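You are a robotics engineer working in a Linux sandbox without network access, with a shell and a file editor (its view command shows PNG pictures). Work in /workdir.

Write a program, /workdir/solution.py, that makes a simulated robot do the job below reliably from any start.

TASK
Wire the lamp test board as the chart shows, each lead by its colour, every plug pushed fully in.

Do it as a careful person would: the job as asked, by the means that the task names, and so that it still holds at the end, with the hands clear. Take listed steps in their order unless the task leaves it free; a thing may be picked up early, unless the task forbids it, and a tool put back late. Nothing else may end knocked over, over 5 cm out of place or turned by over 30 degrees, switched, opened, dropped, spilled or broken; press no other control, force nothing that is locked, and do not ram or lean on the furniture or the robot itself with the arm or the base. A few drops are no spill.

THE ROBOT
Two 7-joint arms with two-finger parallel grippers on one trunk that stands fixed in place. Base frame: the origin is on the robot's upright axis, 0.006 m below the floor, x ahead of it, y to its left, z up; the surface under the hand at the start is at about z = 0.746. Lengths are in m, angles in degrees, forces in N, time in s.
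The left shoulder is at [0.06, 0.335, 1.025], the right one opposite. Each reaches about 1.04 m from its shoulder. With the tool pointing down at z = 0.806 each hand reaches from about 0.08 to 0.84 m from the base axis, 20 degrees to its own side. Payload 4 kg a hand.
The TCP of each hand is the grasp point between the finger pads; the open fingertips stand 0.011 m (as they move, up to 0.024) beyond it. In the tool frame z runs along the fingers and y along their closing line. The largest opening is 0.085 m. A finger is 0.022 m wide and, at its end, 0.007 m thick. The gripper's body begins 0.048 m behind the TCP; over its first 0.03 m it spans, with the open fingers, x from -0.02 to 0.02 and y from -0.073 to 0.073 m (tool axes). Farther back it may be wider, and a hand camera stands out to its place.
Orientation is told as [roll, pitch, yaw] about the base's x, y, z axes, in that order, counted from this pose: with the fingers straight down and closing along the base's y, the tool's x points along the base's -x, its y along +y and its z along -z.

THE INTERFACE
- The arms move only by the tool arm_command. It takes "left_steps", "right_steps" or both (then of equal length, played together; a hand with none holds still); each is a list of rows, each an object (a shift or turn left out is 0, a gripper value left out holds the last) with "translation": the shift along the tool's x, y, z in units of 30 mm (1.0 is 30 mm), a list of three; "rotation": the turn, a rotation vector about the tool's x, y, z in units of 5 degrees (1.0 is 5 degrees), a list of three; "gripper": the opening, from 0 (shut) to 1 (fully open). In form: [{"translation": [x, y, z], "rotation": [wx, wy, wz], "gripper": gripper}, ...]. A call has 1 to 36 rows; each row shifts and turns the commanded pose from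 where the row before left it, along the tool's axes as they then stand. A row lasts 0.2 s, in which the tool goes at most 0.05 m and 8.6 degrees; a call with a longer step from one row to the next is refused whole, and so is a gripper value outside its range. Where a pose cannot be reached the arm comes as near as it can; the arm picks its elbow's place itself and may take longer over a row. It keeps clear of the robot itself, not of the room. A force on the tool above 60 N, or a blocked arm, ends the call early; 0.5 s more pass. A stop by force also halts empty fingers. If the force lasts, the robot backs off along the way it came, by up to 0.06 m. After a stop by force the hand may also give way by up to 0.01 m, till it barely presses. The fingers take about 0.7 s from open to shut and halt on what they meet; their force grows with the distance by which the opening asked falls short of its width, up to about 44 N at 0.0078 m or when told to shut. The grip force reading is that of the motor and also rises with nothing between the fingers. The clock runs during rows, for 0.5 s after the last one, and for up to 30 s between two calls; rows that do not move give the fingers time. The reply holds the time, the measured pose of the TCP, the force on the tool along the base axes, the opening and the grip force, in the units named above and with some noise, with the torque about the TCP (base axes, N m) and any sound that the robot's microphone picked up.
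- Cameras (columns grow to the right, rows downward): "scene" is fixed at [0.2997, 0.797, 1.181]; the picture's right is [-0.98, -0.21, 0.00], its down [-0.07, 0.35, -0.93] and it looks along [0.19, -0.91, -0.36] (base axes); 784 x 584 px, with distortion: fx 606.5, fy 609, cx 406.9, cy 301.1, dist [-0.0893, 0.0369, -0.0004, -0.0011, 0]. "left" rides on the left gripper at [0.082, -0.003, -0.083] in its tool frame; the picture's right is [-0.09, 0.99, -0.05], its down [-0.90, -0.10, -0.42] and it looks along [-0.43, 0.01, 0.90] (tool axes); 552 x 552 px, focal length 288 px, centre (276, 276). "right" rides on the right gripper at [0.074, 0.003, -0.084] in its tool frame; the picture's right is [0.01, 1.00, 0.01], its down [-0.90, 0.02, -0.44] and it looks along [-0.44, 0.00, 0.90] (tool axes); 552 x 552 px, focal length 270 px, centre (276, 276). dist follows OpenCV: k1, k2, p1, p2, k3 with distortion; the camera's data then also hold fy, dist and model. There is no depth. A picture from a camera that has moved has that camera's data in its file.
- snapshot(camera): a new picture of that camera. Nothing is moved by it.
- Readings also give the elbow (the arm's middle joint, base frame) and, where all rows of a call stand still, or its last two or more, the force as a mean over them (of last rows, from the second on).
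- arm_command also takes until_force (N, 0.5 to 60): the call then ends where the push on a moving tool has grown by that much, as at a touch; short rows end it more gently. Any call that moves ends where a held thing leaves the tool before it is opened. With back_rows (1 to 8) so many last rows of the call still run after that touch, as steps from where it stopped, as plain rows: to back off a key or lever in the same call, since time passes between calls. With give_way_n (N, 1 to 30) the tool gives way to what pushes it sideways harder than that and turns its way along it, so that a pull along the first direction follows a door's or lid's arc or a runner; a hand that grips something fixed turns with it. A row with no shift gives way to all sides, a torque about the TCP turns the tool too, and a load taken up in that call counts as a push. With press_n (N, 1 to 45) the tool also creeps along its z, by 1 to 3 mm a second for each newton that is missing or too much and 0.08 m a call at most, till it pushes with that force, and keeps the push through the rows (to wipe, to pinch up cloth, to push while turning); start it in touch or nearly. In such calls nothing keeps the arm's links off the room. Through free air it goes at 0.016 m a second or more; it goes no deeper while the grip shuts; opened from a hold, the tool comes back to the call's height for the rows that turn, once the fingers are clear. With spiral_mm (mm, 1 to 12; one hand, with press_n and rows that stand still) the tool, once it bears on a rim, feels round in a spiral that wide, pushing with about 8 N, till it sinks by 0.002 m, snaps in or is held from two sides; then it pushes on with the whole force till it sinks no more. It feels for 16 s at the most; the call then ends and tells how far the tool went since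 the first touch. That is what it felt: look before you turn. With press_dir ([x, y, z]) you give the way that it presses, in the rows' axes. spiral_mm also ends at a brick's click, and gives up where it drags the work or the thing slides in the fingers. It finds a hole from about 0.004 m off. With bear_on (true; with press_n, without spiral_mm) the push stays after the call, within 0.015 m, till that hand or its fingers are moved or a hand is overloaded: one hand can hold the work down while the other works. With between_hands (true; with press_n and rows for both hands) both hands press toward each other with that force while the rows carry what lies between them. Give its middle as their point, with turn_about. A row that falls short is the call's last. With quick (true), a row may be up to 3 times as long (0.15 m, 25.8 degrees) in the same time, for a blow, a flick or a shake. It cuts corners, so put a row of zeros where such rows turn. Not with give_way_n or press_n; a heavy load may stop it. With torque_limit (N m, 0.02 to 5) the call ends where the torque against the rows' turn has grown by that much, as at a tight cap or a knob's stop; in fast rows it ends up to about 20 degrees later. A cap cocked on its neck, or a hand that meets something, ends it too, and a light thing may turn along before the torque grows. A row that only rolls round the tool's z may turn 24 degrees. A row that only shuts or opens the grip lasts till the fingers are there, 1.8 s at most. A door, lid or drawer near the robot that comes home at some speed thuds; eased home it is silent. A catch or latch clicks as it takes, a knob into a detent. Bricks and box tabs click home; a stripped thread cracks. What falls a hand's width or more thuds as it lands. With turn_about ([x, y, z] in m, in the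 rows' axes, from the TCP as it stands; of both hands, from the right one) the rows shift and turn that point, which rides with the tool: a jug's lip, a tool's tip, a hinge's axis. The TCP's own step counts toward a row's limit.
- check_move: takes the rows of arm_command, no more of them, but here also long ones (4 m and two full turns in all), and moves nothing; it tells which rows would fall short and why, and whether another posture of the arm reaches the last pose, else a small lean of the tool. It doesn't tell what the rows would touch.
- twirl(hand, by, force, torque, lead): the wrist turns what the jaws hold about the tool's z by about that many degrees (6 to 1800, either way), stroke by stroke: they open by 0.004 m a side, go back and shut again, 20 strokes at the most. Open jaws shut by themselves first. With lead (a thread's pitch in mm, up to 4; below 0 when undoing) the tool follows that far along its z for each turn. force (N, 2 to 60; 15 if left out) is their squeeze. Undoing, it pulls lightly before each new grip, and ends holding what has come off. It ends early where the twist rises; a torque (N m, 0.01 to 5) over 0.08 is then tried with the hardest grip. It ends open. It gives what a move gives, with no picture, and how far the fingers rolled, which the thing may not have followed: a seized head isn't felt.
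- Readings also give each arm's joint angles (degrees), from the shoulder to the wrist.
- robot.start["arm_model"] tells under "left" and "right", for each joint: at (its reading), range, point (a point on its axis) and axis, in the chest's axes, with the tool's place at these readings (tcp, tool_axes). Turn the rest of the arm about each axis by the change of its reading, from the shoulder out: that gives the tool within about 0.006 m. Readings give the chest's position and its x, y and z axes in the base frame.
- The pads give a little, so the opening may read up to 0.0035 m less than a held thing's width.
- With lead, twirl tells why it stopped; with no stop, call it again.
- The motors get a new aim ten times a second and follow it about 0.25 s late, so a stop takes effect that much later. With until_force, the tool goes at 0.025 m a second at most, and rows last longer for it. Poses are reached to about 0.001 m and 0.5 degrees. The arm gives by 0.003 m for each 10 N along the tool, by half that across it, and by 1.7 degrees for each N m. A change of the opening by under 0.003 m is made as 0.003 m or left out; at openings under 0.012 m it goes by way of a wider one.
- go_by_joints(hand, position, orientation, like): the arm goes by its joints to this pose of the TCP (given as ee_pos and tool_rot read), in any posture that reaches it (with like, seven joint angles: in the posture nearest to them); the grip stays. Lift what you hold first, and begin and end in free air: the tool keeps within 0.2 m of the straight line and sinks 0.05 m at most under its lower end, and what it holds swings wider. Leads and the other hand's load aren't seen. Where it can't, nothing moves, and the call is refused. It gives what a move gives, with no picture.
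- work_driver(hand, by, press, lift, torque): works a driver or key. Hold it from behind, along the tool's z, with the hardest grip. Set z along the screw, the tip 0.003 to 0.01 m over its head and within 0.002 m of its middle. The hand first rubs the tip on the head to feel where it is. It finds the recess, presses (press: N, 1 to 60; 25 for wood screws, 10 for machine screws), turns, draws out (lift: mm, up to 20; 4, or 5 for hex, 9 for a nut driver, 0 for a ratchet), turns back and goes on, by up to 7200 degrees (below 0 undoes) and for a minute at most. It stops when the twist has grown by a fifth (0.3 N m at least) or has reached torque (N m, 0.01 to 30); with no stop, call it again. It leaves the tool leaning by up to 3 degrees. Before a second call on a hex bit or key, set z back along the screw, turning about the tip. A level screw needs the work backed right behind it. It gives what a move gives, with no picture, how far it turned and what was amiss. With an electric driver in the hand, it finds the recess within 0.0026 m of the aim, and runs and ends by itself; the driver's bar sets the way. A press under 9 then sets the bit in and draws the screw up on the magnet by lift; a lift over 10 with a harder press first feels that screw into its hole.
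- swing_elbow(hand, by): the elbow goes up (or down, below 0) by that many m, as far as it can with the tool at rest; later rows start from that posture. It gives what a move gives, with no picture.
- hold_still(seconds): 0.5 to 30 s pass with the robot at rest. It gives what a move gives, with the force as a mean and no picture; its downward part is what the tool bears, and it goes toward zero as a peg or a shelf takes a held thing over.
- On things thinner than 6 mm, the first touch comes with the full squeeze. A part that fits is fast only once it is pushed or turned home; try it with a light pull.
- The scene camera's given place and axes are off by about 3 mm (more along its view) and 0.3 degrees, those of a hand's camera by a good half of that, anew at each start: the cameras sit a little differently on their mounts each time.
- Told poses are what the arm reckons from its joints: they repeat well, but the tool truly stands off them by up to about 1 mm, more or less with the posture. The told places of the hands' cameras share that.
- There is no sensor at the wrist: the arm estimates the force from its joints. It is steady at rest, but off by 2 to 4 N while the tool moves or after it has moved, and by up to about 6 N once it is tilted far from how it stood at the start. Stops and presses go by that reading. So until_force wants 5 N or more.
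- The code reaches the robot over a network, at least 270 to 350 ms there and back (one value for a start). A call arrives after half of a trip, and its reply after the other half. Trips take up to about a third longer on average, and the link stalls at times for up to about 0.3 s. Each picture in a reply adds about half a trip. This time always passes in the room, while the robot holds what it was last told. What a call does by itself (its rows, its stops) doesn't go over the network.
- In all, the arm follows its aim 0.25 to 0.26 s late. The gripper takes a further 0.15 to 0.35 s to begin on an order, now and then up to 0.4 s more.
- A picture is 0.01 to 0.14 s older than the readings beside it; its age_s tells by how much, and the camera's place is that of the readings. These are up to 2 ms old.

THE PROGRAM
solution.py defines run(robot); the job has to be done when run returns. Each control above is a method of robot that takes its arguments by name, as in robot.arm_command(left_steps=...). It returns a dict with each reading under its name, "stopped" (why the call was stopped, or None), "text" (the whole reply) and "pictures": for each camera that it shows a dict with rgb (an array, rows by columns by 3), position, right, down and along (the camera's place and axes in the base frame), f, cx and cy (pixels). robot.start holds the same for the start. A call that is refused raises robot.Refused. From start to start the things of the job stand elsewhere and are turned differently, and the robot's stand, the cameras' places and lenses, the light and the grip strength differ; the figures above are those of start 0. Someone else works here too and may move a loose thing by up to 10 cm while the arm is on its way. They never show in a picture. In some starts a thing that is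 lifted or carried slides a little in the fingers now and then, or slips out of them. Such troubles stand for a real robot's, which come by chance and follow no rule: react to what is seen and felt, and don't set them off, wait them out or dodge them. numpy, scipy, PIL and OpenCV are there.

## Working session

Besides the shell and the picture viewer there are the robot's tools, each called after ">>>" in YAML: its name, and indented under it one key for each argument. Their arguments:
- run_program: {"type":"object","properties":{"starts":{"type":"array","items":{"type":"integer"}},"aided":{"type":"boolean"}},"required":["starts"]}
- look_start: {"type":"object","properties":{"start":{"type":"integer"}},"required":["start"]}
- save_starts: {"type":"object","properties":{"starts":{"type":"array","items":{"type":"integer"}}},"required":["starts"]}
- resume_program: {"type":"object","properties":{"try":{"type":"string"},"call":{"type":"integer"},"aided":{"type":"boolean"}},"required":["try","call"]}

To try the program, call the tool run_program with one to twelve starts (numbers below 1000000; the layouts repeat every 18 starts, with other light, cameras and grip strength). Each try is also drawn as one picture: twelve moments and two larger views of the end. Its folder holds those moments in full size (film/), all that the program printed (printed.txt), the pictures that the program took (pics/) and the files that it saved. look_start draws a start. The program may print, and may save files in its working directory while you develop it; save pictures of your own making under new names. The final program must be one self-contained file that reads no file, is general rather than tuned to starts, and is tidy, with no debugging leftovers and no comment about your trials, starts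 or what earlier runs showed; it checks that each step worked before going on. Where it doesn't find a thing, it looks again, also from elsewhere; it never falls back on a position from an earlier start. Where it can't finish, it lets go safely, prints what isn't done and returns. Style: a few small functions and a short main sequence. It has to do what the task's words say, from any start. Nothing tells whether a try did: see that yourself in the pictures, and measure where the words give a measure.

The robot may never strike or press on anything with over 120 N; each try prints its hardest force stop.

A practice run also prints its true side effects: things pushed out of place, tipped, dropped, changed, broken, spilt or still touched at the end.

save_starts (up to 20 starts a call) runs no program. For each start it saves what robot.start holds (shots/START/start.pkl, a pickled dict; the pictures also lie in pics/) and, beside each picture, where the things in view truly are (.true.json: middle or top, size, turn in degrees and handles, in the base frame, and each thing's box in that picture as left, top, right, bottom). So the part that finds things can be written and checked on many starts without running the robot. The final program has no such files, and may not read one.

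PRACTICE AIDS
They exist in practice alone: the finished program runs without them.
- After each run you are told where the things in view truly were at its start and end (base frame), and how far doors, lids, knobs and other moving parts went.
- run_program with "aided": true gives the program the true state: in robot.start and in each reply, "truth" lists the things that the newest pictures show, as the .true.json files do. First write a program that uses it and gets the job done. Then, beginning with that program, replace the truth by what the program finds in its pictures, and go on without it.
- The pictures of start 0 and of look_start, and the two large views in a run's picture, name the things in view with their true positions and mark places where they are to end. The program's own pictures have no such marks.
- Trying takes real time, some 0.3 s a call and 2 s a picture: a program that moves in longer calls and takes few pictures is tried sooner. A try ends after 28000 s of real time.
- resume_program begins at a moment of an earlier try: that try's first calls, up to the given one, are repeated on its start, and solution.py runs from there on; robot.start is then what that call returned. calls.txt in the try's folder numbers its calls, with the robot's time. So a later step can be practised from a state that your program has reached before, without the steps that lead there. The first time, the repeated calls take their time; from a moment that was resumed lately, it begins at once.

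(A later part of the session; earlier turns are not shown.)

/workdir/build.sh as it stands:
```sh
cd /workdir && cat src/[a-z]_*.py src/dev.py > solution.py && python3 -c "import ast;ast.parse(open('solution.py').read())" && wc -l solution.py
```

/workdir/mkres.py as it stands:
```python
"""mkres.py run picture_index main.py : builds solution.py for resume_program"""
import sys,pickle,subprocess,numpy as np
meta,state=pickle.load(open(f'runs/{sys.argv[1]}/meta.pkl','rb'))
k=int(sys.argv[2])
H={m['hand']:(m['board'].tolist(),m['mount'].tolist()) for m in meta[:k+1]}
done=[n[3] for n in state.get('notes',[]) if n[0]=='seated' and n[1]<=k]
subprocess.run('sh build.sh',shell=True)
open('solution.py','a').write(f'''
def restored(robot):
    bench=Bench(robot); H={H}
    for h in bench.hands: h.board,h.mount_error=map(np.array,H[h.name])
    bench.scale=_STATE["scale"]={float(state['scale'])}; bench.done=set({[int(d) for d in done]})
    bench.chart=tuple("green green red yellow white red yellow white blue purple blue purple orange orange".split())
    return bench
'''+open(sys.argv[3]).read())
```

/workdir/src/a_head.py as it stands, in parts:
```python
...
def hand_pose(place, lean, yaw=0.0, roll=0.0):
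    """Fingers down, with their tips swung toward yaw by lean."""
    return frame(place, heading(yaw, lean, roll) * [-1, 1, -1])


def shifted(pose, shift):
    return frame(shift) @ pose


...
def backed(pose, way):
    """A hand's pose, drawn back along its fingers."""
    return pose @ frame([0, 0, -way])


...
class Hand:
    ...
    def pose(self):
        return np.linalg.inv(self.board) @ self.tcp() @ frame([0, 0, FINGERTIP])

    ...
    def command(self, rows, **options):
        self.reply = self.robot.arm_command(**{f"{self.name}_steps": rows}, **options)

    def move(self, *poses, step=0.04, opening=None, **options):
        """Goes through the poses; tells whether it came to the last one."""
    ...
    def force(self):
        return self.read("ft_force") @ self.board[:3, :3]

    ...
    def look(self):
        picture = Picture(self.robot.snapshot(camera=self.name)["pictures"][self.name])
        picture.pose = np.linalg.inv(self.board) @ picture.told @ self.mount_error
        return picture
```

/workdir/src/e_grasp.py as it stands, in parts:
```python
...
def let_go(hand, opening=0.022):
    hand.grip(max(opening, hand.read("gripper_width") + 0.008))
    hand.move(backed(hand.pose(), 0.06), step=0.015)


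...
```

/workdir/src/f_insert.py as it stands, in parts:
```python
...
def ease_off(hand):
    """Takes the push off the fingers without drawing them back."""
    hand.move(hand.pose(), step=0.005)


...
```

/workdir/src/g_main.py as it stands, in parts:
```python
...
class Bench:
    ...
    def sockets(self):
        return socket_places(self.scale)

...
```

View /workdir/v/a.png

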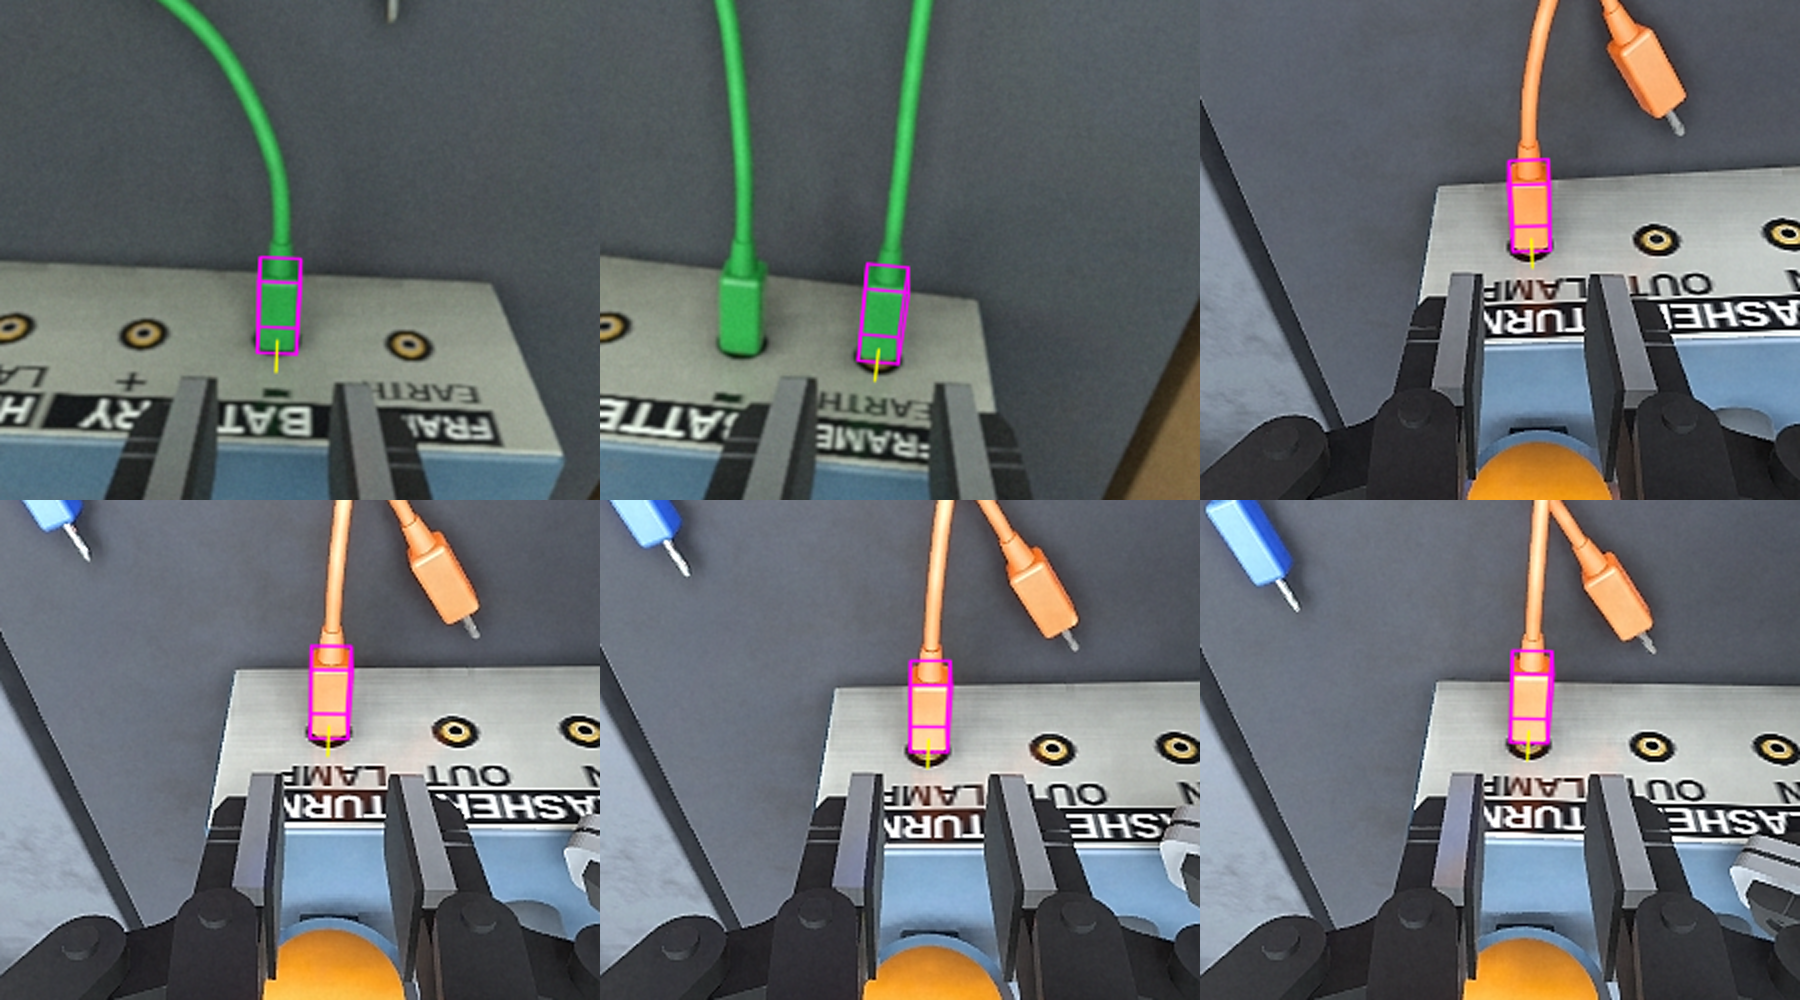

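```bash
cd /workdir && cat > m1.py <<'E'
def run(robot):
    b=restored(robot); L,R=b.hands
    y=b.sockets[13,1]
    P=hand_pose([0.005,y+0.055,0.086],0,25,-45)
    print(L.move(shifted(backed(P,0.08),[0,0,0.04]),opening=0))
    print(L.move(P,step=0.015))
    aim=P[:3,3].copy(); f0=L.force()
    for i in range(22):
        f=L.force()-f0; pf=-R.force()[0]
        want=np.array([min(max(pf-2,0),0.75*f[2]),0,40])
        shift=(f-want)*0.0005; shift*=min(1,0.012/np.linalg.norm(shift))
        d=aim+shift-L.pose()[:3,3]
        d[2]=max(d[2],-np.sqrt(max(0.035**2-d[0]**2-d[1]**2,0)))
        shift=L.pose()[:3,3]+d-aim; aim+=shift
        ax=L.board[:3,:3].T@L.aim[:3,:3]; ar=R.board[:3,:3].T@R.aim[:3,:3]
        rs=np.array([0.003*(f[2]>15),0,0])
        L.command([{"translation":(shift@ax/0.03/2).tolist()}]*2+[{}],right_steps=[{"translation":(rs@ar/0.03/2).tolist()}]*2+[{}])
        R.reply=L.reply
        print(i,'d',(d*1000).round(),'L',(L.pose()[:3,3]*1000).round(1),(L.force()-f0).round(),'R',(R.pose()[0,3]*1000).round(1),R.force().round(),L.reply['stopped'] or '', 'snap' in L.reply['text'] or '')
        if L.reply['stopped'] or R.pose()[0,3]>-0.008 or R.force()[0]<-50: break
    ease_off(R); ease_off(L); let_go(R); R.look()
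    L.move(shifted(L.pose(),[0,0,0.06]),step=0.01)
E
python3 mkres.py 009_start22 37 m1.py
```

```text
1106 solution.py
```

>>> resume_program:
  try: "009_start22"
  call: 121

```text
start 22: the program ran to its end; ended at 299 s after 22 calls; force stops 0; side effects: none; picture: runs/014_start22/film.png
truly, at the start (base frame, m): red lead middle [0.624, 0.281, 0.743]; red plug middle [0.719, 0.241, 0.747], turned -128.0 degrees; red plug middle [0.671, 0.192, 0.747], turned -137.0 degrees; green lead middle [0.494, 0.168, 0.743]; green plug middle [0.57, 0.118, 0.747], turned -152.0 degrees; green plug middle [0.559, 0.095, 0.747], turned -139.0 degrees; white lead middle [0.36, 0.023, 0.743]; white plug middle [0.452, 0.015, 0.747], turned -107.0 degrees; white plug middle [0.442, -0.044, 0.747], turned -109.0 degrees; yellow lead middle [0.391, -0.093, 0.743]; yellow plug middle [0.49, -0.087, 0.747], turned -101.0 degrees; yellow plug middle [0.481, -0.133, 0.747], turned -101.0 degrees; purple lead middle [0.441, -0.181, 0.743]; purple plug middle [0.537, -0.149, 0.747], turned -80.0 degrees; purple plug middle [0.537, -0.192, 0.747], turned -84.0 degrees; orange lead middle [0.286, -0.316, 0.743]
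truly, at the end (base frame, m): red lead middle [0.624, 0.281, 0.743]; red plug middle [0.719, 0.241, 0.747], turned -128.0 degrees; red plug middle [0.671, 0.192, 0.747], turned -137.0 degrees; green lead middle [0.494, 0.168, 0.743]; green plug middle [0.57, 0.118, 0.747], turned -152.0 degrees; green plug middle [0.559, 0.095, 0.747], turned -139.0 degrees; white lead middle [0.36, 0.023, 0.743]; white plug middle [0.452, 0.015, 0.747], turned -107.0 degrees; white plug middle [0.442, -0.044, 0.747], turned -109.0 degrees; yellow lead middle [0.391, -0.093, 0.743]; yellow plug middle [0.49, -0.087, 0.747], turned -101.0 degrees; yellow plug middle [0.481, -0.133, 0.747], turned -101.0 degrees; purple lead middle [0.441, -0.181, 0.743]; purple plug middle [0.537, -0.149, 0.747], turned -80.0 degrees; purple plug middle [0.537, -0.192, 0.747], turned -84.0 degrees; orange lead middle [0.467, -0.375, 0.753]
True
True
0 d [ -0.   0. -13.] L [   5.2 -209.5   80.5] [-0.  0.  8.] R -25.2 [-8. -2. -1.]  
1 d [ -3.  -1. -18.] L [   5.1 -209.5   80.6] [-1.  2. 19.] R -25.2 [-8. -2. -1.]  
2 d [ -6.   1. -29.] L [   5.2 -209.5   80.7] [ 0.  4. 30.] R -25.2 [-12.  -2.   0.]  
3 d [-11.   3. -33.] L [   5.3 -209.6   80.8] [ 8. -2. 32.] R -24.8 [-17.  -2.   2.]  
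4 d [-14.   2. -32.] L [   5.3 -209.6   80.7] [12. -3. 29.] R -24.2 [-22.  -1.   4.]  
5 d [-18.   0. -30.] L [   5.2 -209.5   80.7] [17. -3. 27.] R -23.2 [-26.  -2.   5.]  
6 d [-19.  -2. -29.] L [   5.2 -209.5   80.8] [20. -4. 25.] R -23.2 [-32.  -2.   8.]  
7 d [-19.  -3. -29.] L [   5.3 -209.6   80.8] [19. -2. 25.] R -23.1 [-37.  -3.   9.]  
8 d [-19.  -4. -29.] L [   4.4 -209.1   80.7] [15.  1. 26.] R -17.9 [-34.  -2.  10.]  True
9 d [-20.  -4. -28.] L [   4.4 -209.1   80.7] [19. -0. 25.] R -17.8 [-39.  -2.  11.]  
10 d [-20.  -4. -28.] L [   4.4 -209.1   80.7] [19. -1. 25.] R -17.6 [-44.  -2.  12.]  
11 d [-20.  -5. -29.] L [   2.1 -208.9   80.3] [11.  4. 25.] R -11.1 [-35.  -3.   7.]  
12 d [-21.  -3. -28.] L [  -0.4 -208.3   80.3] [17.  2. 24.] R -8.8 [-37.  -3.   8.]  
13 d [-19.  -3. -29.] L [ -20.4 -211.8   50.6] [ 0. -1.  0.] R 12.7 [-4. -5. -5.]
```

```bash
cd /workdir && ls && wc -l src/*.py && cat src/a_head.py
```

```text
build.sh
kin.py
m1.py
mkres.py
mont.py
off.py
pics
probe_base.py
runs
shots
solution.py
src
start0
t1.py
t_sock.py
u.py
v
vs.py
  300 src/a_head.py
   99 src/b_board.py
   52 src/c_chart.py
  204 src/d_plugs.py
   23 src/dev.py
  164 src/e_grasp.py
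   79 src/f_insert.py
  185 src/g_main.py
   18 src/probe1.py
 1124 total
"""Wires the lamp test board as its chart shows.

The hand cameras find the row of sockets, read the chart and map the leads. Each plug is then
located in three pictures, taken where the fingers have room, measured in the hand and pushed
home. A plug that can't be taken cleanly is first moved to a free spot.

Unless said otherwise, places are in the board's frame: the origin lies on the mat under the
middle of the socket row, x points into the board, y to the left and z up. Lengths are in m and
angles in degrees. A pose is a 4 x 4 matrix; a hand's pose is that of its fingertips.
"""
from collections import namedtuple
from functools import cached_property, lru_cache
from itertools import permutations, product

import cv2
import numpy as np
from scipy import ndimage
from scipy.optimize import least_squares
from scipy.spatial import cKDTree
from scipy.spatial.transform import Rotation

HUES = {"red": (335, 14), "orange": (14, 42), "yellow": (42, 85), "green": (100, 170),
        "blue": (195, 240), "purple": (248, 305)}
COLOURS = [*HUES, "white"]

# Nominal shapes of the board and the plugs; the measured socket spacing scales them.
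SOCKETS = 14
SPACING = 0.0413
SOCKET_HEIGHT = 0.037
FACE_HEIGHT = 0.076
HALF_BOARD = 0.305
HALF_LENGTH = 0.0135
HALF_WIDTH = 0.006
PIN = 0.014
BOOT = 0.010
ROUNDING = 0.0015
CORD_RADIUS = 0.0023

# The robot.
FULL_OPENING = 0.085
FINGERTIP = 0.0238
HALF_FINGER = 0.011
FINGER_END = 0.007
# Way back from the fingertips, and the shut gripper's half sizes there.
GRIPPER_HULL = [(0, 0.011, 0.007), (0.035, 0.011, 0.018), (0.05, 0.018, 0.028), (0.07, 0.02, 0.046),
                (0.095, 0.02, 0.06), (0.115, 0.038, 0.05), (0.16, 0.045, 0.045)]
WRIST = 0.333
SHOULDER = [0.06, 0.335, 1.025]
OPEN_ROWS = 320
ELBOW_OUT = [-41, 34, -92, 107, 54, 68, 114]

HANGING = 0.36  # A lead that is held this high hangs clear of the others.
FIRMEST = 48  # N

# The cells in which the leads on the mat are mapped.
MAT = np.mgrid[-0.3:0.14:0.002, -0.62:0.62:0.002, 0.006:0.007].transpose(1, 2, 3, 0)

Lead = namedtuple("Lead", "cells plugs")
Sight = namedtuple("Sight", "pictures plugs points own")
Grasp = namedtuple("Grasp", "cost pose opening target")


class Trouble(Exception):
    """A step did not work."""


# ---------------------------------------------------------------- geometry

def frame(place=(0, 0, 0), turn=np.eye(3)):
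    pose = np.eye(4)
    pose[:3, :3], pose[:3, 3] = turn, place
    return pose


def heading(yaw, rise=0.0, roll=0.0):
    """Axes whose x points toward yaw and rises by rise; takes arrays too."""
    angles = np.stack(np.broadcast_arrays(roll, np.negative(rise), yaw), -1)
    return Rotation.from_euler("xyz", angles, degrees=True).as_matrix()


def hand_pose(place, lean, yaw=0.0, roll=0.0):
    """Fingers down, with their tips swung toward yaw by lean."""
    return frame(place, heading(yaw, lean, roll) * [-1, 1, -1])


def shifted(pose, shift):
    return frame(shift) @ pose


def risen(pose, height):
    """The pose, drawn away from the board and up to at least that height."""
    climb = max(height - pose[2, 3], 0)
    return shifted(pose, [-np.clip(pose[0, 3] + 0.07, 0, climb / 2), 0, climb])


def backed(pose, way):
    """A hand's pose, drawn back along its fingers."""
    return pose @ frame([0, 0, -way])


def yaw_of(direction):
    return np.degrees(np.arctan2(direction[1], direction[0]))


def out_of(pose, points):
    return np.asarray(points) @ pose[:3, :3].T + pose[:3, 3]


def into(pose, points):
    return (np.asarray(points) - pose[:3, 3]) @ pose[:3, :3]


def unit(vectors):
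    return vectors / (np.linalg.norm(vectors, axis=-1, keepdims=True) + 1e-12)


def grid(*axes):
    return np.stack(np.meshgrid(*axes, indexing="ij"), -1)


def ramp(value, zero, one):
    return np.clip((value - zero) / (one - zero), 0, 1)


def wrapped(angle):
    return (angle + 180) % 360 - 180


def disc(size):
    return cv2.getStructuringElement(cv2.MORPH_ELLIPSE, (size, size))


class Picture:
    """A hand camera's picture, and the camera's pose in the frame that it is used in."""

    def __init__(self, data):
        self.rgb = data["rgb"].astype(np.float32)
        self.focal = data["f"]
        self.centre = np.array([data["cx"], data["cy"]]) - 0.5
        axes = np.column_stack([data["right"], data["down"], data["along"]])
        self.told = self.pose = frame(data["position"], Rotation.from_matrix(axes).as_matrix())

    def project(self, points):
        local = into(self.pose, points)
        return local[..., :2] / np.maximum(local[..., 2:], 1e-3) * self.focal + self.centre

    def meet(self, pixels, axis, level):
        """Where the pixels' rays meet the plane on which that coordinate has that level."""
        flat = (pixels - self.centre) / self.focal
        rays = flat @ self.pose[:3, :2].T + self.pose[:3, 2]
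        eye = self.pose[:3, 3]
        return eye + rays * ((level - eye[axis]) / (rays[..., axis, None] + 1e-12))

    def sample(self, layer, points, order=1, outside=0):
        pixels = self.project(points)
        return ndimage.map_coordinates(layer, [pixels[..., 1], pixels[..., 0]], order=order, cval=outside)

    @cached_property
    def shades(self):
        """Each pixel's index among the hues, its saturation and its brightness against the prevailing grey."""
        pixels = self.rgb[:OPEN_ROWS:4, ::4].reshape(-1, 3)
        tint = np.ptp(pixels, axis=1) / (pixels.max(1) + 1)
        grey = np.median(pixels[tint <= max(0.2, np.percentile(tint, 25))], axis=0) + 1
        smooth = cv2.GaussianBlur(self.rgb, (0, 0), 0.6)
        hue, saturation, value = cv2.split(cv2.cvtColor(smooth / grey, cv2.COLOR_RGB2HSV))
        index = np.select([(hue - low) % 360 < (high - low) % 360 for low, high in HUES.values()],
                          range(len(HUES)), -1)
        return index, np.minimum(saturation, cv2.cvtColor(smooth, cv2.COLOR_RGB2HSV)[..., 1]), value

    @cached_property
    def layers(self):
        """For each lead colour, how surely each pixel shows a narrow thing of that colour, from 0 to 1."""
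        index, saturation, value = self.shades
        wide = np.ones((65, 65), np.uint8)

        def narrow(layer):
            return cv2.morphologyEx(layer, cv2.MORPH_TOPHAT, wide)

        tinted = ramp(saturation, 0.09, 0.17)
        bright = ramp(narrow(value), 0.5, 1.7)
        glare = self.rgb.max(2) > 235
        layers, free = {}, 1.0
        for i, name in enumerate(HUES):
            layer = np.maximum(ramp(narrow(saturation * value * (index == i)), 0.2, 1.1), bright * (index == i))
            layer = layer * tinted * free
            washed_out = glare * ramp(cv2.morphologyEx(layer, cv2.MORPH_CLOSE, disc(13)) - layer, 0.5, 0.8)
            layers[name], free = np.maximum(layer, washed_out * free), free * (1 - washed_out)
        return {**layers, "white": bright * (1 - tinted) * free}

    @cached_property
    def labels(self):
        """For each pixel the index of its lead colour, or -1."""
        layers = np.stack([self.layers[name] for name in COLOURS])
        return np.where(layers.max(0) > 0.45, layers.argmax(0), -1)


# ---------------------------------------------------------------- the hands

class Hand:
    """An arm with its gripper and camera. Until the board is found, it works in the base frame."""

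    def __init__(self, robot, name):
        self.robot, self.name = robot, name
        self.side = 1 if name == "left" else -1
        self.reply = robot.start
        self.board = np.eye(4)
        self.mount_error = np.eye(4)
        self.aim = self.tcp()

    def read(self, what):
        return np.array(self.reply[f"{self.name}_{what}"])

    def tcp(self):
        roll, pitch, yaw = self.read("tool_rot")
        return hand_pose(self.read("ee_pos"), -pitch, yaw, roll)

    def pose(self):
        return np.linalg.inv(self.board) @ self.tcp() @ frame([0, 0, FINGERTIP])

    def rows(self, poses, step, swing=7):
        """Rows that lead through the poses, and the TCP's pose after them."""
        rows, now = [], self.aim
        for pose in poses:
            goal = self.board @ pose @ frame([0, 0, -FINGERTIP])
            shift = goal[:3, 3] - now[:3, 3]
            turn = Rotation.from_matrix(now[:3, :3].T @ goal[:3, :3]).as_rotvec(degrees=True)
            count = int(max(np.linalg.norm(shift) / step, np.linalg.norm(turn) / swing)) + 1
            for i in range(count):
                axes = now[:3, :3] @ Rotation.from_rotvec(turn * i / count, degrees=True).as_matrix()
                rows.append({"translation": (shift @ axes / count / 0.03).tolist(),
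                             "rotation": (turn / count / 5).tolist()})
            now = goal
        return rows, now

    def command(self, rows, **options):
        self.reply = self.robot.arm_command(**{f"{self.name}_steps": rows}, **options)

    def move(self, *poses, step=0.04, opening=None, **options):
        """Goes through the poses; tells whether it came to the last one."""
        rows, goal = self.rows(poses, step)
        if opening is not None:
            rows[0]["gripper"] = opening / FULL_OPENING
        for first in range(0, len(rows), 36):
            self.command(rows[first:first + 36], **options)
            if self.reply["stopped"]:
                break
        miss = np.linalg.inv(goal) @ self.tcp()
        turn = Rotation.from_matrix(miss[:3, :3]).as_rotvec()
        arrived = (not self.reply["stopped"] and np.linalg.norm(miss[:3, 3]) < 0.004
                   and np.linalg.norm(turn) < 0.06)
        # The joints stick a little, so the reading corrects the reckoned aim only in part.
        share = 0.3 if arrived else 1.0
        self.aim = goal @ frame(miss[:3, 3] * share, Rotation.from_rotvec(turn * share).as_matrix())
        return arrived

    def go(self, *poses, **options):
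        if not self.move(*poses, **options):
            raise Trouble(f"the {self.name} hand did not arrive")

    def grip(self, opening):
        self.command([{"gripper": opening / FULL_OPENING}])
        return float(self.read("gripper_width"))

    def unwind(self):
        """Takes the elbow-out posture, in which the wrist can turn far both ways."""
        self.reply = self.robot.go_by_joints(hand=self.name, position=[0.46, 0.26 * self.side, 1.08],
                                             orientation=[0, -20, 0], like=ELBOW_OUT)
        self.aim = self.tcp()

    def force(self):
        return self.read("ft_force") @ self.board[:3, :3]

    def reaches(self, *poses):
        rows, _ = self.rows(poses, 1.0, 360)
        return "fall short" not in self.robot.check_move(**{f"{self.name}_steps": rows})["text"]

    def strain(self, pose):
        """How far a pose lies outside the arm's easy reach; 0 inside it, about 1 at the limit."""
        told = self.board @ pose
        arm = out_of(told, [0, 0, -WRIST]) - np.multiply(SHOULDER, [1, self.side, 1])
        twist = wrapped(yaw_of(told[:3, 1]) - 90 - yaw_of(arm)) * self.side
        return max(0, (abs(np.linalg.norm(arm) - 0.485) - 0.18) / 0.04, (-twist - 55) / 20)

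    def travel(self, pose, **options):
        """Goes to the pose on a way above the leads and, where need be, above the board."""
        ends = self.pose(), pose
        height = 0.19 if max(end[0, 3] for end in ends) > -0.012 else 0.1
        return self.move(*(risen(end, height) for end in ends if end[2, 3] < height - 0.005), pose, **options)

    def park(self):
        rest = np.linalg.inv(self.board) @ hand_pose([0.43, 0.48 * self.side, 1.04], 20, 30 * self.side)
        if np.linalg.norm(rest[:3, 3] - self.pose()[:3, 3]) > 0.02:
            self.travel(rest, opening=FULL_OPENING)

    def look(self):
        picture = Picture(self.robot.snapshot(camera=self.name)["pictures"][self.name])
        picture.pose = np.linalg.inv(self.board) @ picture.told @ self.mount_error
        return picture
```

```bash
cd /workdir && cat src/b_board.py src/c_chart.py src/d_plugs.py
```

```text
# ---------------------------------------------------------------- the board

def socket_spots(picture):
    """Pixels at the middles of round, brassy spots on a pale ground."""
    rgb = cv2.GaussianBlur(picture.rgb, (0, 0), 0.7)
    spots = []
    for size in (41, 25, 15):
        ground = cv2.morphologyEx(rgb, cv2.MORPH_CLOSE, disc(size))
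        shade = rgb / (ground + 1)
        count, blobs, boxes, middles = cv2.connectedComponentsWithStats(np.uint8(shade[..., 2] < 0.72))
        for i in range(1, count):
            x, y, w, h, area = boxes[i]
            if not (size / 3 < w <= size and 0.35 * w < h < 1.6 * w and area > 0.5 * w * h):
                continue
            inside = shade[y:y + h, x:x + w][blobs[y:y + h, x:x + w] == i]
            around = ground[y + h // 2, x + w // 2]
            brassy = np.percentile(inside[:, 0] - inside[:, 2], 80) > 0.15
            whole = min(x, y) > 0 and max(x + w, y + h) < len(rgb)
            new = all(np.linalg.norm(middles[i] - spot) > 4 for spot in spots)
            if brassy and whole and new and around.min() > 0.7 * around.max():
                spots.append(middles[i])
    return np.reshape(spots, (-1, 2))


def socket_places(scale):
    across = ((SOCKETS - 1) / 2 - np.arange(SOCKETS)) * SPACING
    return grid([0.0], across, [SOCKET_HEIGHT]).reshape(-1, 3) * scale


def fit_row(views):
    """The board's pose in the base frame and its scale, if the views show the whole row."""
    best, found = 0, None
    for level in np.arange(0.75, 0.815, 0.003):
        points = np.vstack([picture.meet(spots, 2, level) for picture, spots in views])
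        for left, right in product(points, repeat=2):
            span = left - right
            scale = np.linalg.norm(span) / (SPACING * (SOCKETS - 1))
            if not (0.88 < scale < 1.1 and span[1] > abs(span[0])):
                continue
            gaps = np.linalg.norm(np.linspace(left, right, SOCKETS)[:, None] - points, axis=2)
            score = ramp(gaps, 0.008, 0).sum()
            if (gaps.min(1) < 0.007).sum() >= SOCKETS - 2 and score > best:
                foot = (left + right) / 2 - [0, 0, SOCKET_HEIGHT * scale]
                best, found = score, (frame(foot, heading(np.degrees(np.arctan2(-span[0], span[1])))), scale)
    return found


def find_board(hands):
    views = []
    for place, lean, yaw in [([0.44, 0.17, 1.0], 28, 5), ([0.42, 0.28, 1.04], 24, 10),
                             ([0.48, 0.14, 0.97], 32, -15), ([0.44, 0.34, 0.98], 30, 0)]:
        for hand in hands:
            hand.move(hand_pose(np.multiply(place, [1, hand.side, 1]), lean, yaw * hand.side))
        for hand in hands:
            picture = hand.look()
            views.append((picture, socket_spots(picture)))
        found = fit_row(views[-4:])
        if found:
            return found
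    raise Trouble("the row of sockets was not found")


def calibrate(hand, scale):
    """Fits the board's pose, as this arm reckons it, and its camera's mounting."""
    middle = np.clip(into(hand.board, [0.55, 0.2 * hand.side, 0])[1], -0.17, 0.17)
    views = []
    for x, y, z, lean, yaw, roll in [(-0.10, 0, 0.15, 25, 0, 0), (-0.08, 0.05, 0.11, 25, -35, 0),
                                     (-0.05, 0, 0.12, 5, 0, -15), (-0.05, 0, 0.08, 22, 0, 0),
                                     (-0.07, 0, 0.08, 42, 0, 0), (-0.08, -0.05, 0.11, 25, 35, 0)]:
        hand.move(hand_pose([x, middle + y * hand.side, z], lean, yaw * hand.side, roll * hand.side))
        picture = hand.look()
        views.append((picture, socket_spots(picture)))

    def model(change):
        return (hand.board @ frame(change[:3], heading(np.degrees(change[3]))), scale + change[4],
                frame(change[5:8], Rotation.from_rotvec(change[8:]).as_matrix()))

    def misses(change):
        """For each spot, its way in pixels to the nearest socket of the model."""
        board, size, mount_error = model(change)
        ways = []
        for picture, spots in views:
            picture.pose = np.linalg.inv(board) @ picture.told @ mount_error
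            sockets = picture.project(socket_places(size))
            ways.append(sockets[cKDTree(sockets).query(spots)[1]] - spots)
        return np.vstack(ways)

    change = np.zeros(11)
    for limit in (25, 5, 2):
        near = np.linalg.norm(misses(change), axis=1) < limit
        change = least_squares(lambda c: np.r_[misses(c)[near].ravel(), c[5:8] / 0.003, c[8:] / 0.005],
                               change, loss="soft_l1", x_scale=0.001).x
    if near.sum() < 15:
        raise Trouble("too few sockets were seen from close by")
    log("calib", hand.name, near.sum(), len(near), misses(change)[near].std().round(2), (change * 1000).round(1), model(change)[0][:3, 3], round(model(change)[1], 4))
    hand.board, scale, hand.mount_error = model(change)
    return scale


# ---------------------------------------------------------------- the chart

def chart_order(picture):
    """The colours of the chart's terminals from left to right, or None if they can't be read.

    A cut that crosses two wires of every strong colour lies just under the terminals.
    The wires are evenly spaced there, and the white ones fill the two gaps.
    """
    hues, saturation, value = picture.shades
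    hues = np.where((saturation > 0.27) & (value > 0.4), hues, -1)
    across = np.arange(0.45, -0.45, -0.001)
    votes = {}
    for height, slope in product(np.arange(0.5, 0.15, -0.003), (-0.08, 0, 0.08)):
        cut = np.column_stack([np.full_like(across, 0.25), across, height + slope * across])
        labels = picture.sample(hues, cut, order=0, outside=-1)
        wires = []
        for index, name in enumerate(HUES):
            runs = ndimage.find_objects(ndimage.label(labels == index)[0])
            wires += [((run.start + run.stop) / 2, name) for run, in runs if 3 <= run.stop - run.start < 25]
        wires.sort()
        if sorted(name for _, name in wires) != sorted(2 * list(HUES)):
            continue
        places = np.array([place for place, _ in wires])
        spacing = np.median(np.diff(places))
        steps = np.diff(places) / spacing
        slots = np.r_[0, np.cumsum(np.round(steps))].astype(int)
        if np.abs(steps - np.round(steps)).max() > 0.3 or steps.min() < 0.5 or slots[-1] >= SOCKETS:
            continue
        white = picture.sample(value, cut)
        along = np.polyfit(slots, places, 2)
        orders = []
        for first in range(slots[-1] - SOCKETS + 1, 1):
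            row = range(first, first + SOCKETS)
            gaps = np.polyval(along, np.setdiff1d(row, slots))
            named = dict(zip(slots, (name for _, name in wires)))
            orders.append((np.interp(gaps, np.arange(len(white)), white).sum(),
                           tuple(named.get(slot, "white") for slot in row)))
        order = max(orders)[1]
        votes[order] = votes.get(order, 0) + 1
    return max(votes, key=votes.get) if votes and max(votes.values()) >= 3 else None


def read_chart(hand):
    for place, lean, yaw in [([-0.04, -0.02, 0.36], 66, 0), ([-0.07, -0.02, 0.39], 66, -10),
                             ([-0.07, 0.02, 0.39], 66, 10), ([-0.02, 0, 0.33], 72, 0)]:
        hand.move(risen(hand.pose(), 0.2), hand_pose(place, lean, yaw))
        order = chart_order(hand.look())
        if order:
            return order
    raise Trouble("the chart could not be read")


# ---------------------------------------------------------------- seeing plugs and cords

@lru_cache
def body_edges():
    """Points along the edges of a plug's body, inside their rounding, and the faces that meet there."""
    half = np.array([HALF_LENGTH, HALF_WIDTH, HALF_WIDTH]) - ROUNDING
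    edges = []
    for axis, count in enumerate((5, 3, 3)):
        along, first, second = np.roll(np.eye(3), -axis, axis=0)
        for a, b, share in product((-1, 1), (-1, 1), np.linspace(-0.85, 0.85, count)):
            edges.append([(share * along + a * first + b * second) * half, a * first, b * second])
    return np.array(edges).transpose(1, 0, 2)


def plug_pose(plug):
    """A plug is told by the middle of its body and the yaw, rise and roll of its pin."""
    return frame(plug[:3], heading(*plug[3:]))


def plug_match(picture, layer, plugs, scale, margin):
    """How well the outline of each of these plugs fits a colour layer of the picture."""
    places, axes = plugs[:, :3], heading(*plugs[:, 3:].T)
    sight = unit(np.einsum("ni,nij->nj", picture.pose[:3, 3] - places, axes))

    def seen(local, source=layer):
        return picture.sample(source, places[:, None] + scale * local @ axes.transpose(0, 2, 1))

    core, first, second = body_edges()
    a, b = (sight @ first.T)[..., None], (sight @ second.T)[..., None]
    outward = unit(first * abs(b) + second * abs(a))
    on_rim = (a * b < 0)[..., 0]
    inner, outer = seen(core + outward * (ROUNDING - margin)), seen(core + outward * (ROUNDING + margin))
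    body = ((inner - 0.8 * outer) * on_rim).sum(1) / np.maximum(on_rim.sum(1), 1)

    aside = unit(np.cross(sight, [1, 0, 0]))[:, None]

    def rod(stations, radii, source):
        middle, radii = np.outer(stations, [1, 0, 0]), np.reshape(radii, (-1, 1))
        return sum(seen(middle + side * aside * np.maximum(radii - margin, 0), source)
                   - seen(middle + side * aside * (radii + margin), source) for side in (-1, 1)).mean(1) / 2

    boot = rod(-HALF_LENGTH - np.array([0.005, 0.009, 0.014]), [0.0033, 0.0029, CORD_RADIUS], layer)
    pin = rod(HALF_LENGTH + np.array([0.008, 0.012]), [0.0018] * 2, picture.layers["white"])
    beyond = rod(HALF_LENGTH + PIN + np.array([0.004, 0.008]), [CORD_RADIUS] * 2, layer)
    return body + 0.35 * boot + 0.15 * pin - 0.2 * np.maximum(beyond, 0)


def climb(score, start, spread, rounds=10):
    """Maximises the score of a plug by a random search that narrows."""
    random = np.random.default_rng(0)
    best, spread = np.array(start, float), np.array(spread, float)
    for _ in range(rounds):
        tried = np.vstack([best, best + spread * random.normal(size=(200, len(best)))])
        elite = tried[np.argsort(-score(tried))[:12]]
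        best, spread = elite[:4].mean(0), 0.4 * spread + 0.5 * elite.std(0)
    return score(best[None])[0], best


def overlapping(plug, places):
    return (np.abs(into(plug_pose(plug), places)) < [0.02, 0.008, 0.009]).all(-1)


def plug_scorer(pictures, colour, scale, margin=0.0013):
    """Rates plugs by their outlines in the pictures, and a little by how flat they lie on the mat."""
    def score(plugs):
        match = np.mean([plug_match(p, p.layers[colour], plugs, scale, margin) for p in pictures], axis=0)
        lowest = plugs[:, 2] - HALF_WIDTH - HALF_LENGTH * np.abs(np.sin(np.radians(plugs[:, 4])))
        return match - 0.001 * np.abs(plugs[:, 4:]).sum(1) - ramp(lowest, -0.003, -0.02)
    return score


def best_two(fits):
    plugs = []
    for quality, plug in sorted(fits, key=lambda fit: -fit[0]):
        if quality > 0.5 and not any(overlapping(other, plug[:3]) for other in plugs):
            plugs.append(plug)
            log("  plug", round(quality, 2), (plug * [1e3, 1e3, 1e3, 1, 1, 1]).round(1))
    return plugs[:2]


def fit_plugs(pictures, colour, seeds, scale):
    """Likely plugs around the seeds, with their scores. In a single picture they count as lying flat."""
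    if not len(seeds):
        return []
    seeds = np.random.default_rng(0).permutation(seeds)[:260]
    tried = np.array([[*seed, yaw, 0, 0] for seed in seeds for yaw in range(-180, 180, 15)])
    tried = tried[np.argsort(-plug_scorer(pictures, colour, scale, 0.0025)(tried))]
    spread = np.array([0.002, 0.002, 0.003, 8, 12, 10]) * (1 if len(pictures) > 1 else [1, 1, 0, 1, 0, 0])
    fits = []
    while len(tried) and len(fits) < 6:
        fits.append(climb(plug_scorer(pictures, colour, scale), tried[0], spread))
        turned = np.abs(wrapped(tried[:, 3] - tried[0, 3])) > 40
        tried = tried[turned | ~(overlapping(tried[0], tried[:, :3]) | overlapping(fits[-1][1], tried[:, :3]))]
    return fits


def carve(pictures, points):
    """The lead colour's index at each point, or -1. Near the mat, one picture may show it hidden."""
    labels = np.sort([p.sample(p.labels, points, order=0, outside=-1) for p in pictures], axis=0)
    middle = labels[len(labels) // 2]
    agreeing = (labels == middle).sum(0) + (points[..., 2] < 0.013)
    on_board = (points[..., 0] > -0.005) & (np.abs(points[..., 1]) < HALF_BOARD)
    return np.where((labels[0] >= 0) & (agreeing >= len(pictures)) & ~on_board, middle, -1)


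def thick(mask):
    """Those cells of a grid where the mask is wider than a cord."""
    return ndimage.binary_erosion(mask, np.ones((4, 4, 1)))


def corded_groups(mask):
    """Numbers those groups of cells of a flat grid that hold some length of cord."""
    def opened(size):
        return cv2.morphologyEx(np.uint8(mask), cv2.MORPH_OPEN, disc(size))

    slim = mask[..., 0] & (cv2.dilate(opened(17), disc(11)) == 0)
    cord = slim & (opened(2) > cv2.dilate(opened(5), disc(5)))
    groups, count = ndimage.label(cv2.dilate(np.uint8(slim), disc(15)))
    return (groups * slim * (np.bincount(groups[cord], minlength=count + 1) > 20)[groups])[..., None]


def map_leads(pictures, colours, scale):
    """For each colour that is found, the cells of the mat that its lead covers and its plugs."""
    nearest = np.argmin([np.abs(MAT[..., 1] - picture.pose[1, 3]) for picture in pictures], axis=0)
    labels = np.choose(nearest, [carve([picture], MAT) for picture in pictures])
    leads = {}
    for colour in colours:
        groups = corded_groups(labels == COLOURS.index(colour))
        log("lead", colour)
        plugs = best_two([fit for i, picture in enumerate(pictures)
                          for fit in fit_plugs([picture], colour, MAT[thick(groups) & (nearest == i)], scale)])
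        if plugs:
            own = [groups[overlapping(plug, MAT)].max(initial=0) for plug in plugs]
            leads[colour] = Lead(np.isin(groups, own) & (groups > 0), plugs)
    return leads


def lies_on(upper, lower):
    """Whether the upper lead's cells join pieces of the lower one."""
    pieces, _ = ndimage.label(lower.cells, np.ones((3, 3, 3)))
    large = lower.cells & (np.bincount(pieces.ravel()) > 15)[pieces]
    joined, _ = ndimage.label(lower.cells | ndimage.binary_dilation(upper.cells, iterations=2), np.ones((3, 3, 3)))
    return len(set(joined[large])) < len(set(pieces[large]))


def scan(hand, colour, place, scale):
    """Looks closely at a place from three sides: the plugs of that colour and all that lies there."""
    pictures = []
    for side in np.copysign(1, hand.pose()[1, 3] - place[1]) * np.array([1, 0, -1]):
        x, y = place[0] + (-0.05 if side else 0.03), place[1] + 0.075 * side
        low = side and (x < -0.07 or abs(y) > HALF_BOARD + 0.1)
        hand.travel(hand_pose([x, y, 0.1 if low else 0.19], 10 * abs(side), -22 * side), opening=FULL_OPENING)
        pictures.append(hand.look())
    span = np.arange(-0.12, 0.12, 0.002)
    points = grid(place[0] + span - 0.02, place[1] + span, np.arange(0.002, 0.07, 0.002))
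    labels = carve(pictures, points)
    own = labels == COLOURS.index(colour)
    in_sockets = (points[..., 0] > -0.034) & (points[..., 2] > 0.022) & (np.abs(points[..., 1]) < HALF_BOARD)
    plugs = best_two(fit_plugs(pictures, colour, points[thick(own) & ~in_sockets], scale))
    # Carving leaves a ridge on top of each thing, so the topmost layer is dropped.
    solid = (labels >= 0) & (np.roll(labels, -1, axis=2) >= 0)
    return Sight(pictures, plugs, points[solid], own[solid])


def trace_cord(points, start, direction, length):
    """Places and directions every 5 mm along the cord that runs through the points."""
    stations, place, missed = [], start, 0
    for _ in range(int(length / 0.005)):
        step = 0.005 * direction
        near = points[np.linalg.norm(points - place - step, axis=1) < 0.006] - place - step
        missed = 0 if len(near) >= 3 else missed + 1
        if missed > 4:
            break
        if not missed:
            step = step + near.mean(0) - (near.mean(0) @ direction) * direction
            direction = unit(direction + 0.5 * unit(step))
            stations.append((place + step, direction))
        place = place + step
    return stations


def held_plug(hand, colour, hold, scale):
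    """Measures the plug's pose in the fingers, starting from the last known one."""
    picture = hand.look()
    hues, saturation, value = picture.shades
    if colour == "white":
        layer = ramp(value, 0.8, 2.0) * ramp(saturation, 0.3, 0.15)
    else:
        layer = ramp(saturation, 0.15, 0.45) * ramp(value, 0.3, 0.7) * (hues == COLOURS.index(colour))
        layer = np.maximum(layer, picture.layers[colour])
    guess = hand.pose() @ hold
    start = np.array([*guess[:3, 3], 0, np.degrees(np.arcsin(guess[2, 0])), 0])

    def score(plugs):
        strayed = np.abs(plugs - start) @ [2, 10, 6, 0, 0.002, 0]
        return plug_match(picture, layer, plugs, scale, 0.001) - strayed

    quality, plug = climb(score, start, [0.004, 0.0007, 0.003, 0, 10, 0], rounds=14)
    log("  held", round(quality, 2), (plug * [1e3, 1e3, 1e3, 1, 1, 1]).round(1), "d", ((plug - start) * [1e3, 1e3, 1e3, 1, 1, 1]).round(1)); note("held", picture.index, colour, start, plug)
    if quality < 0.45:
        raise Trouble(f"no {colour} plug is seen in the fingers")
    return np.linalg.inv(hand.pose()) @ plug_pose(plug)
```

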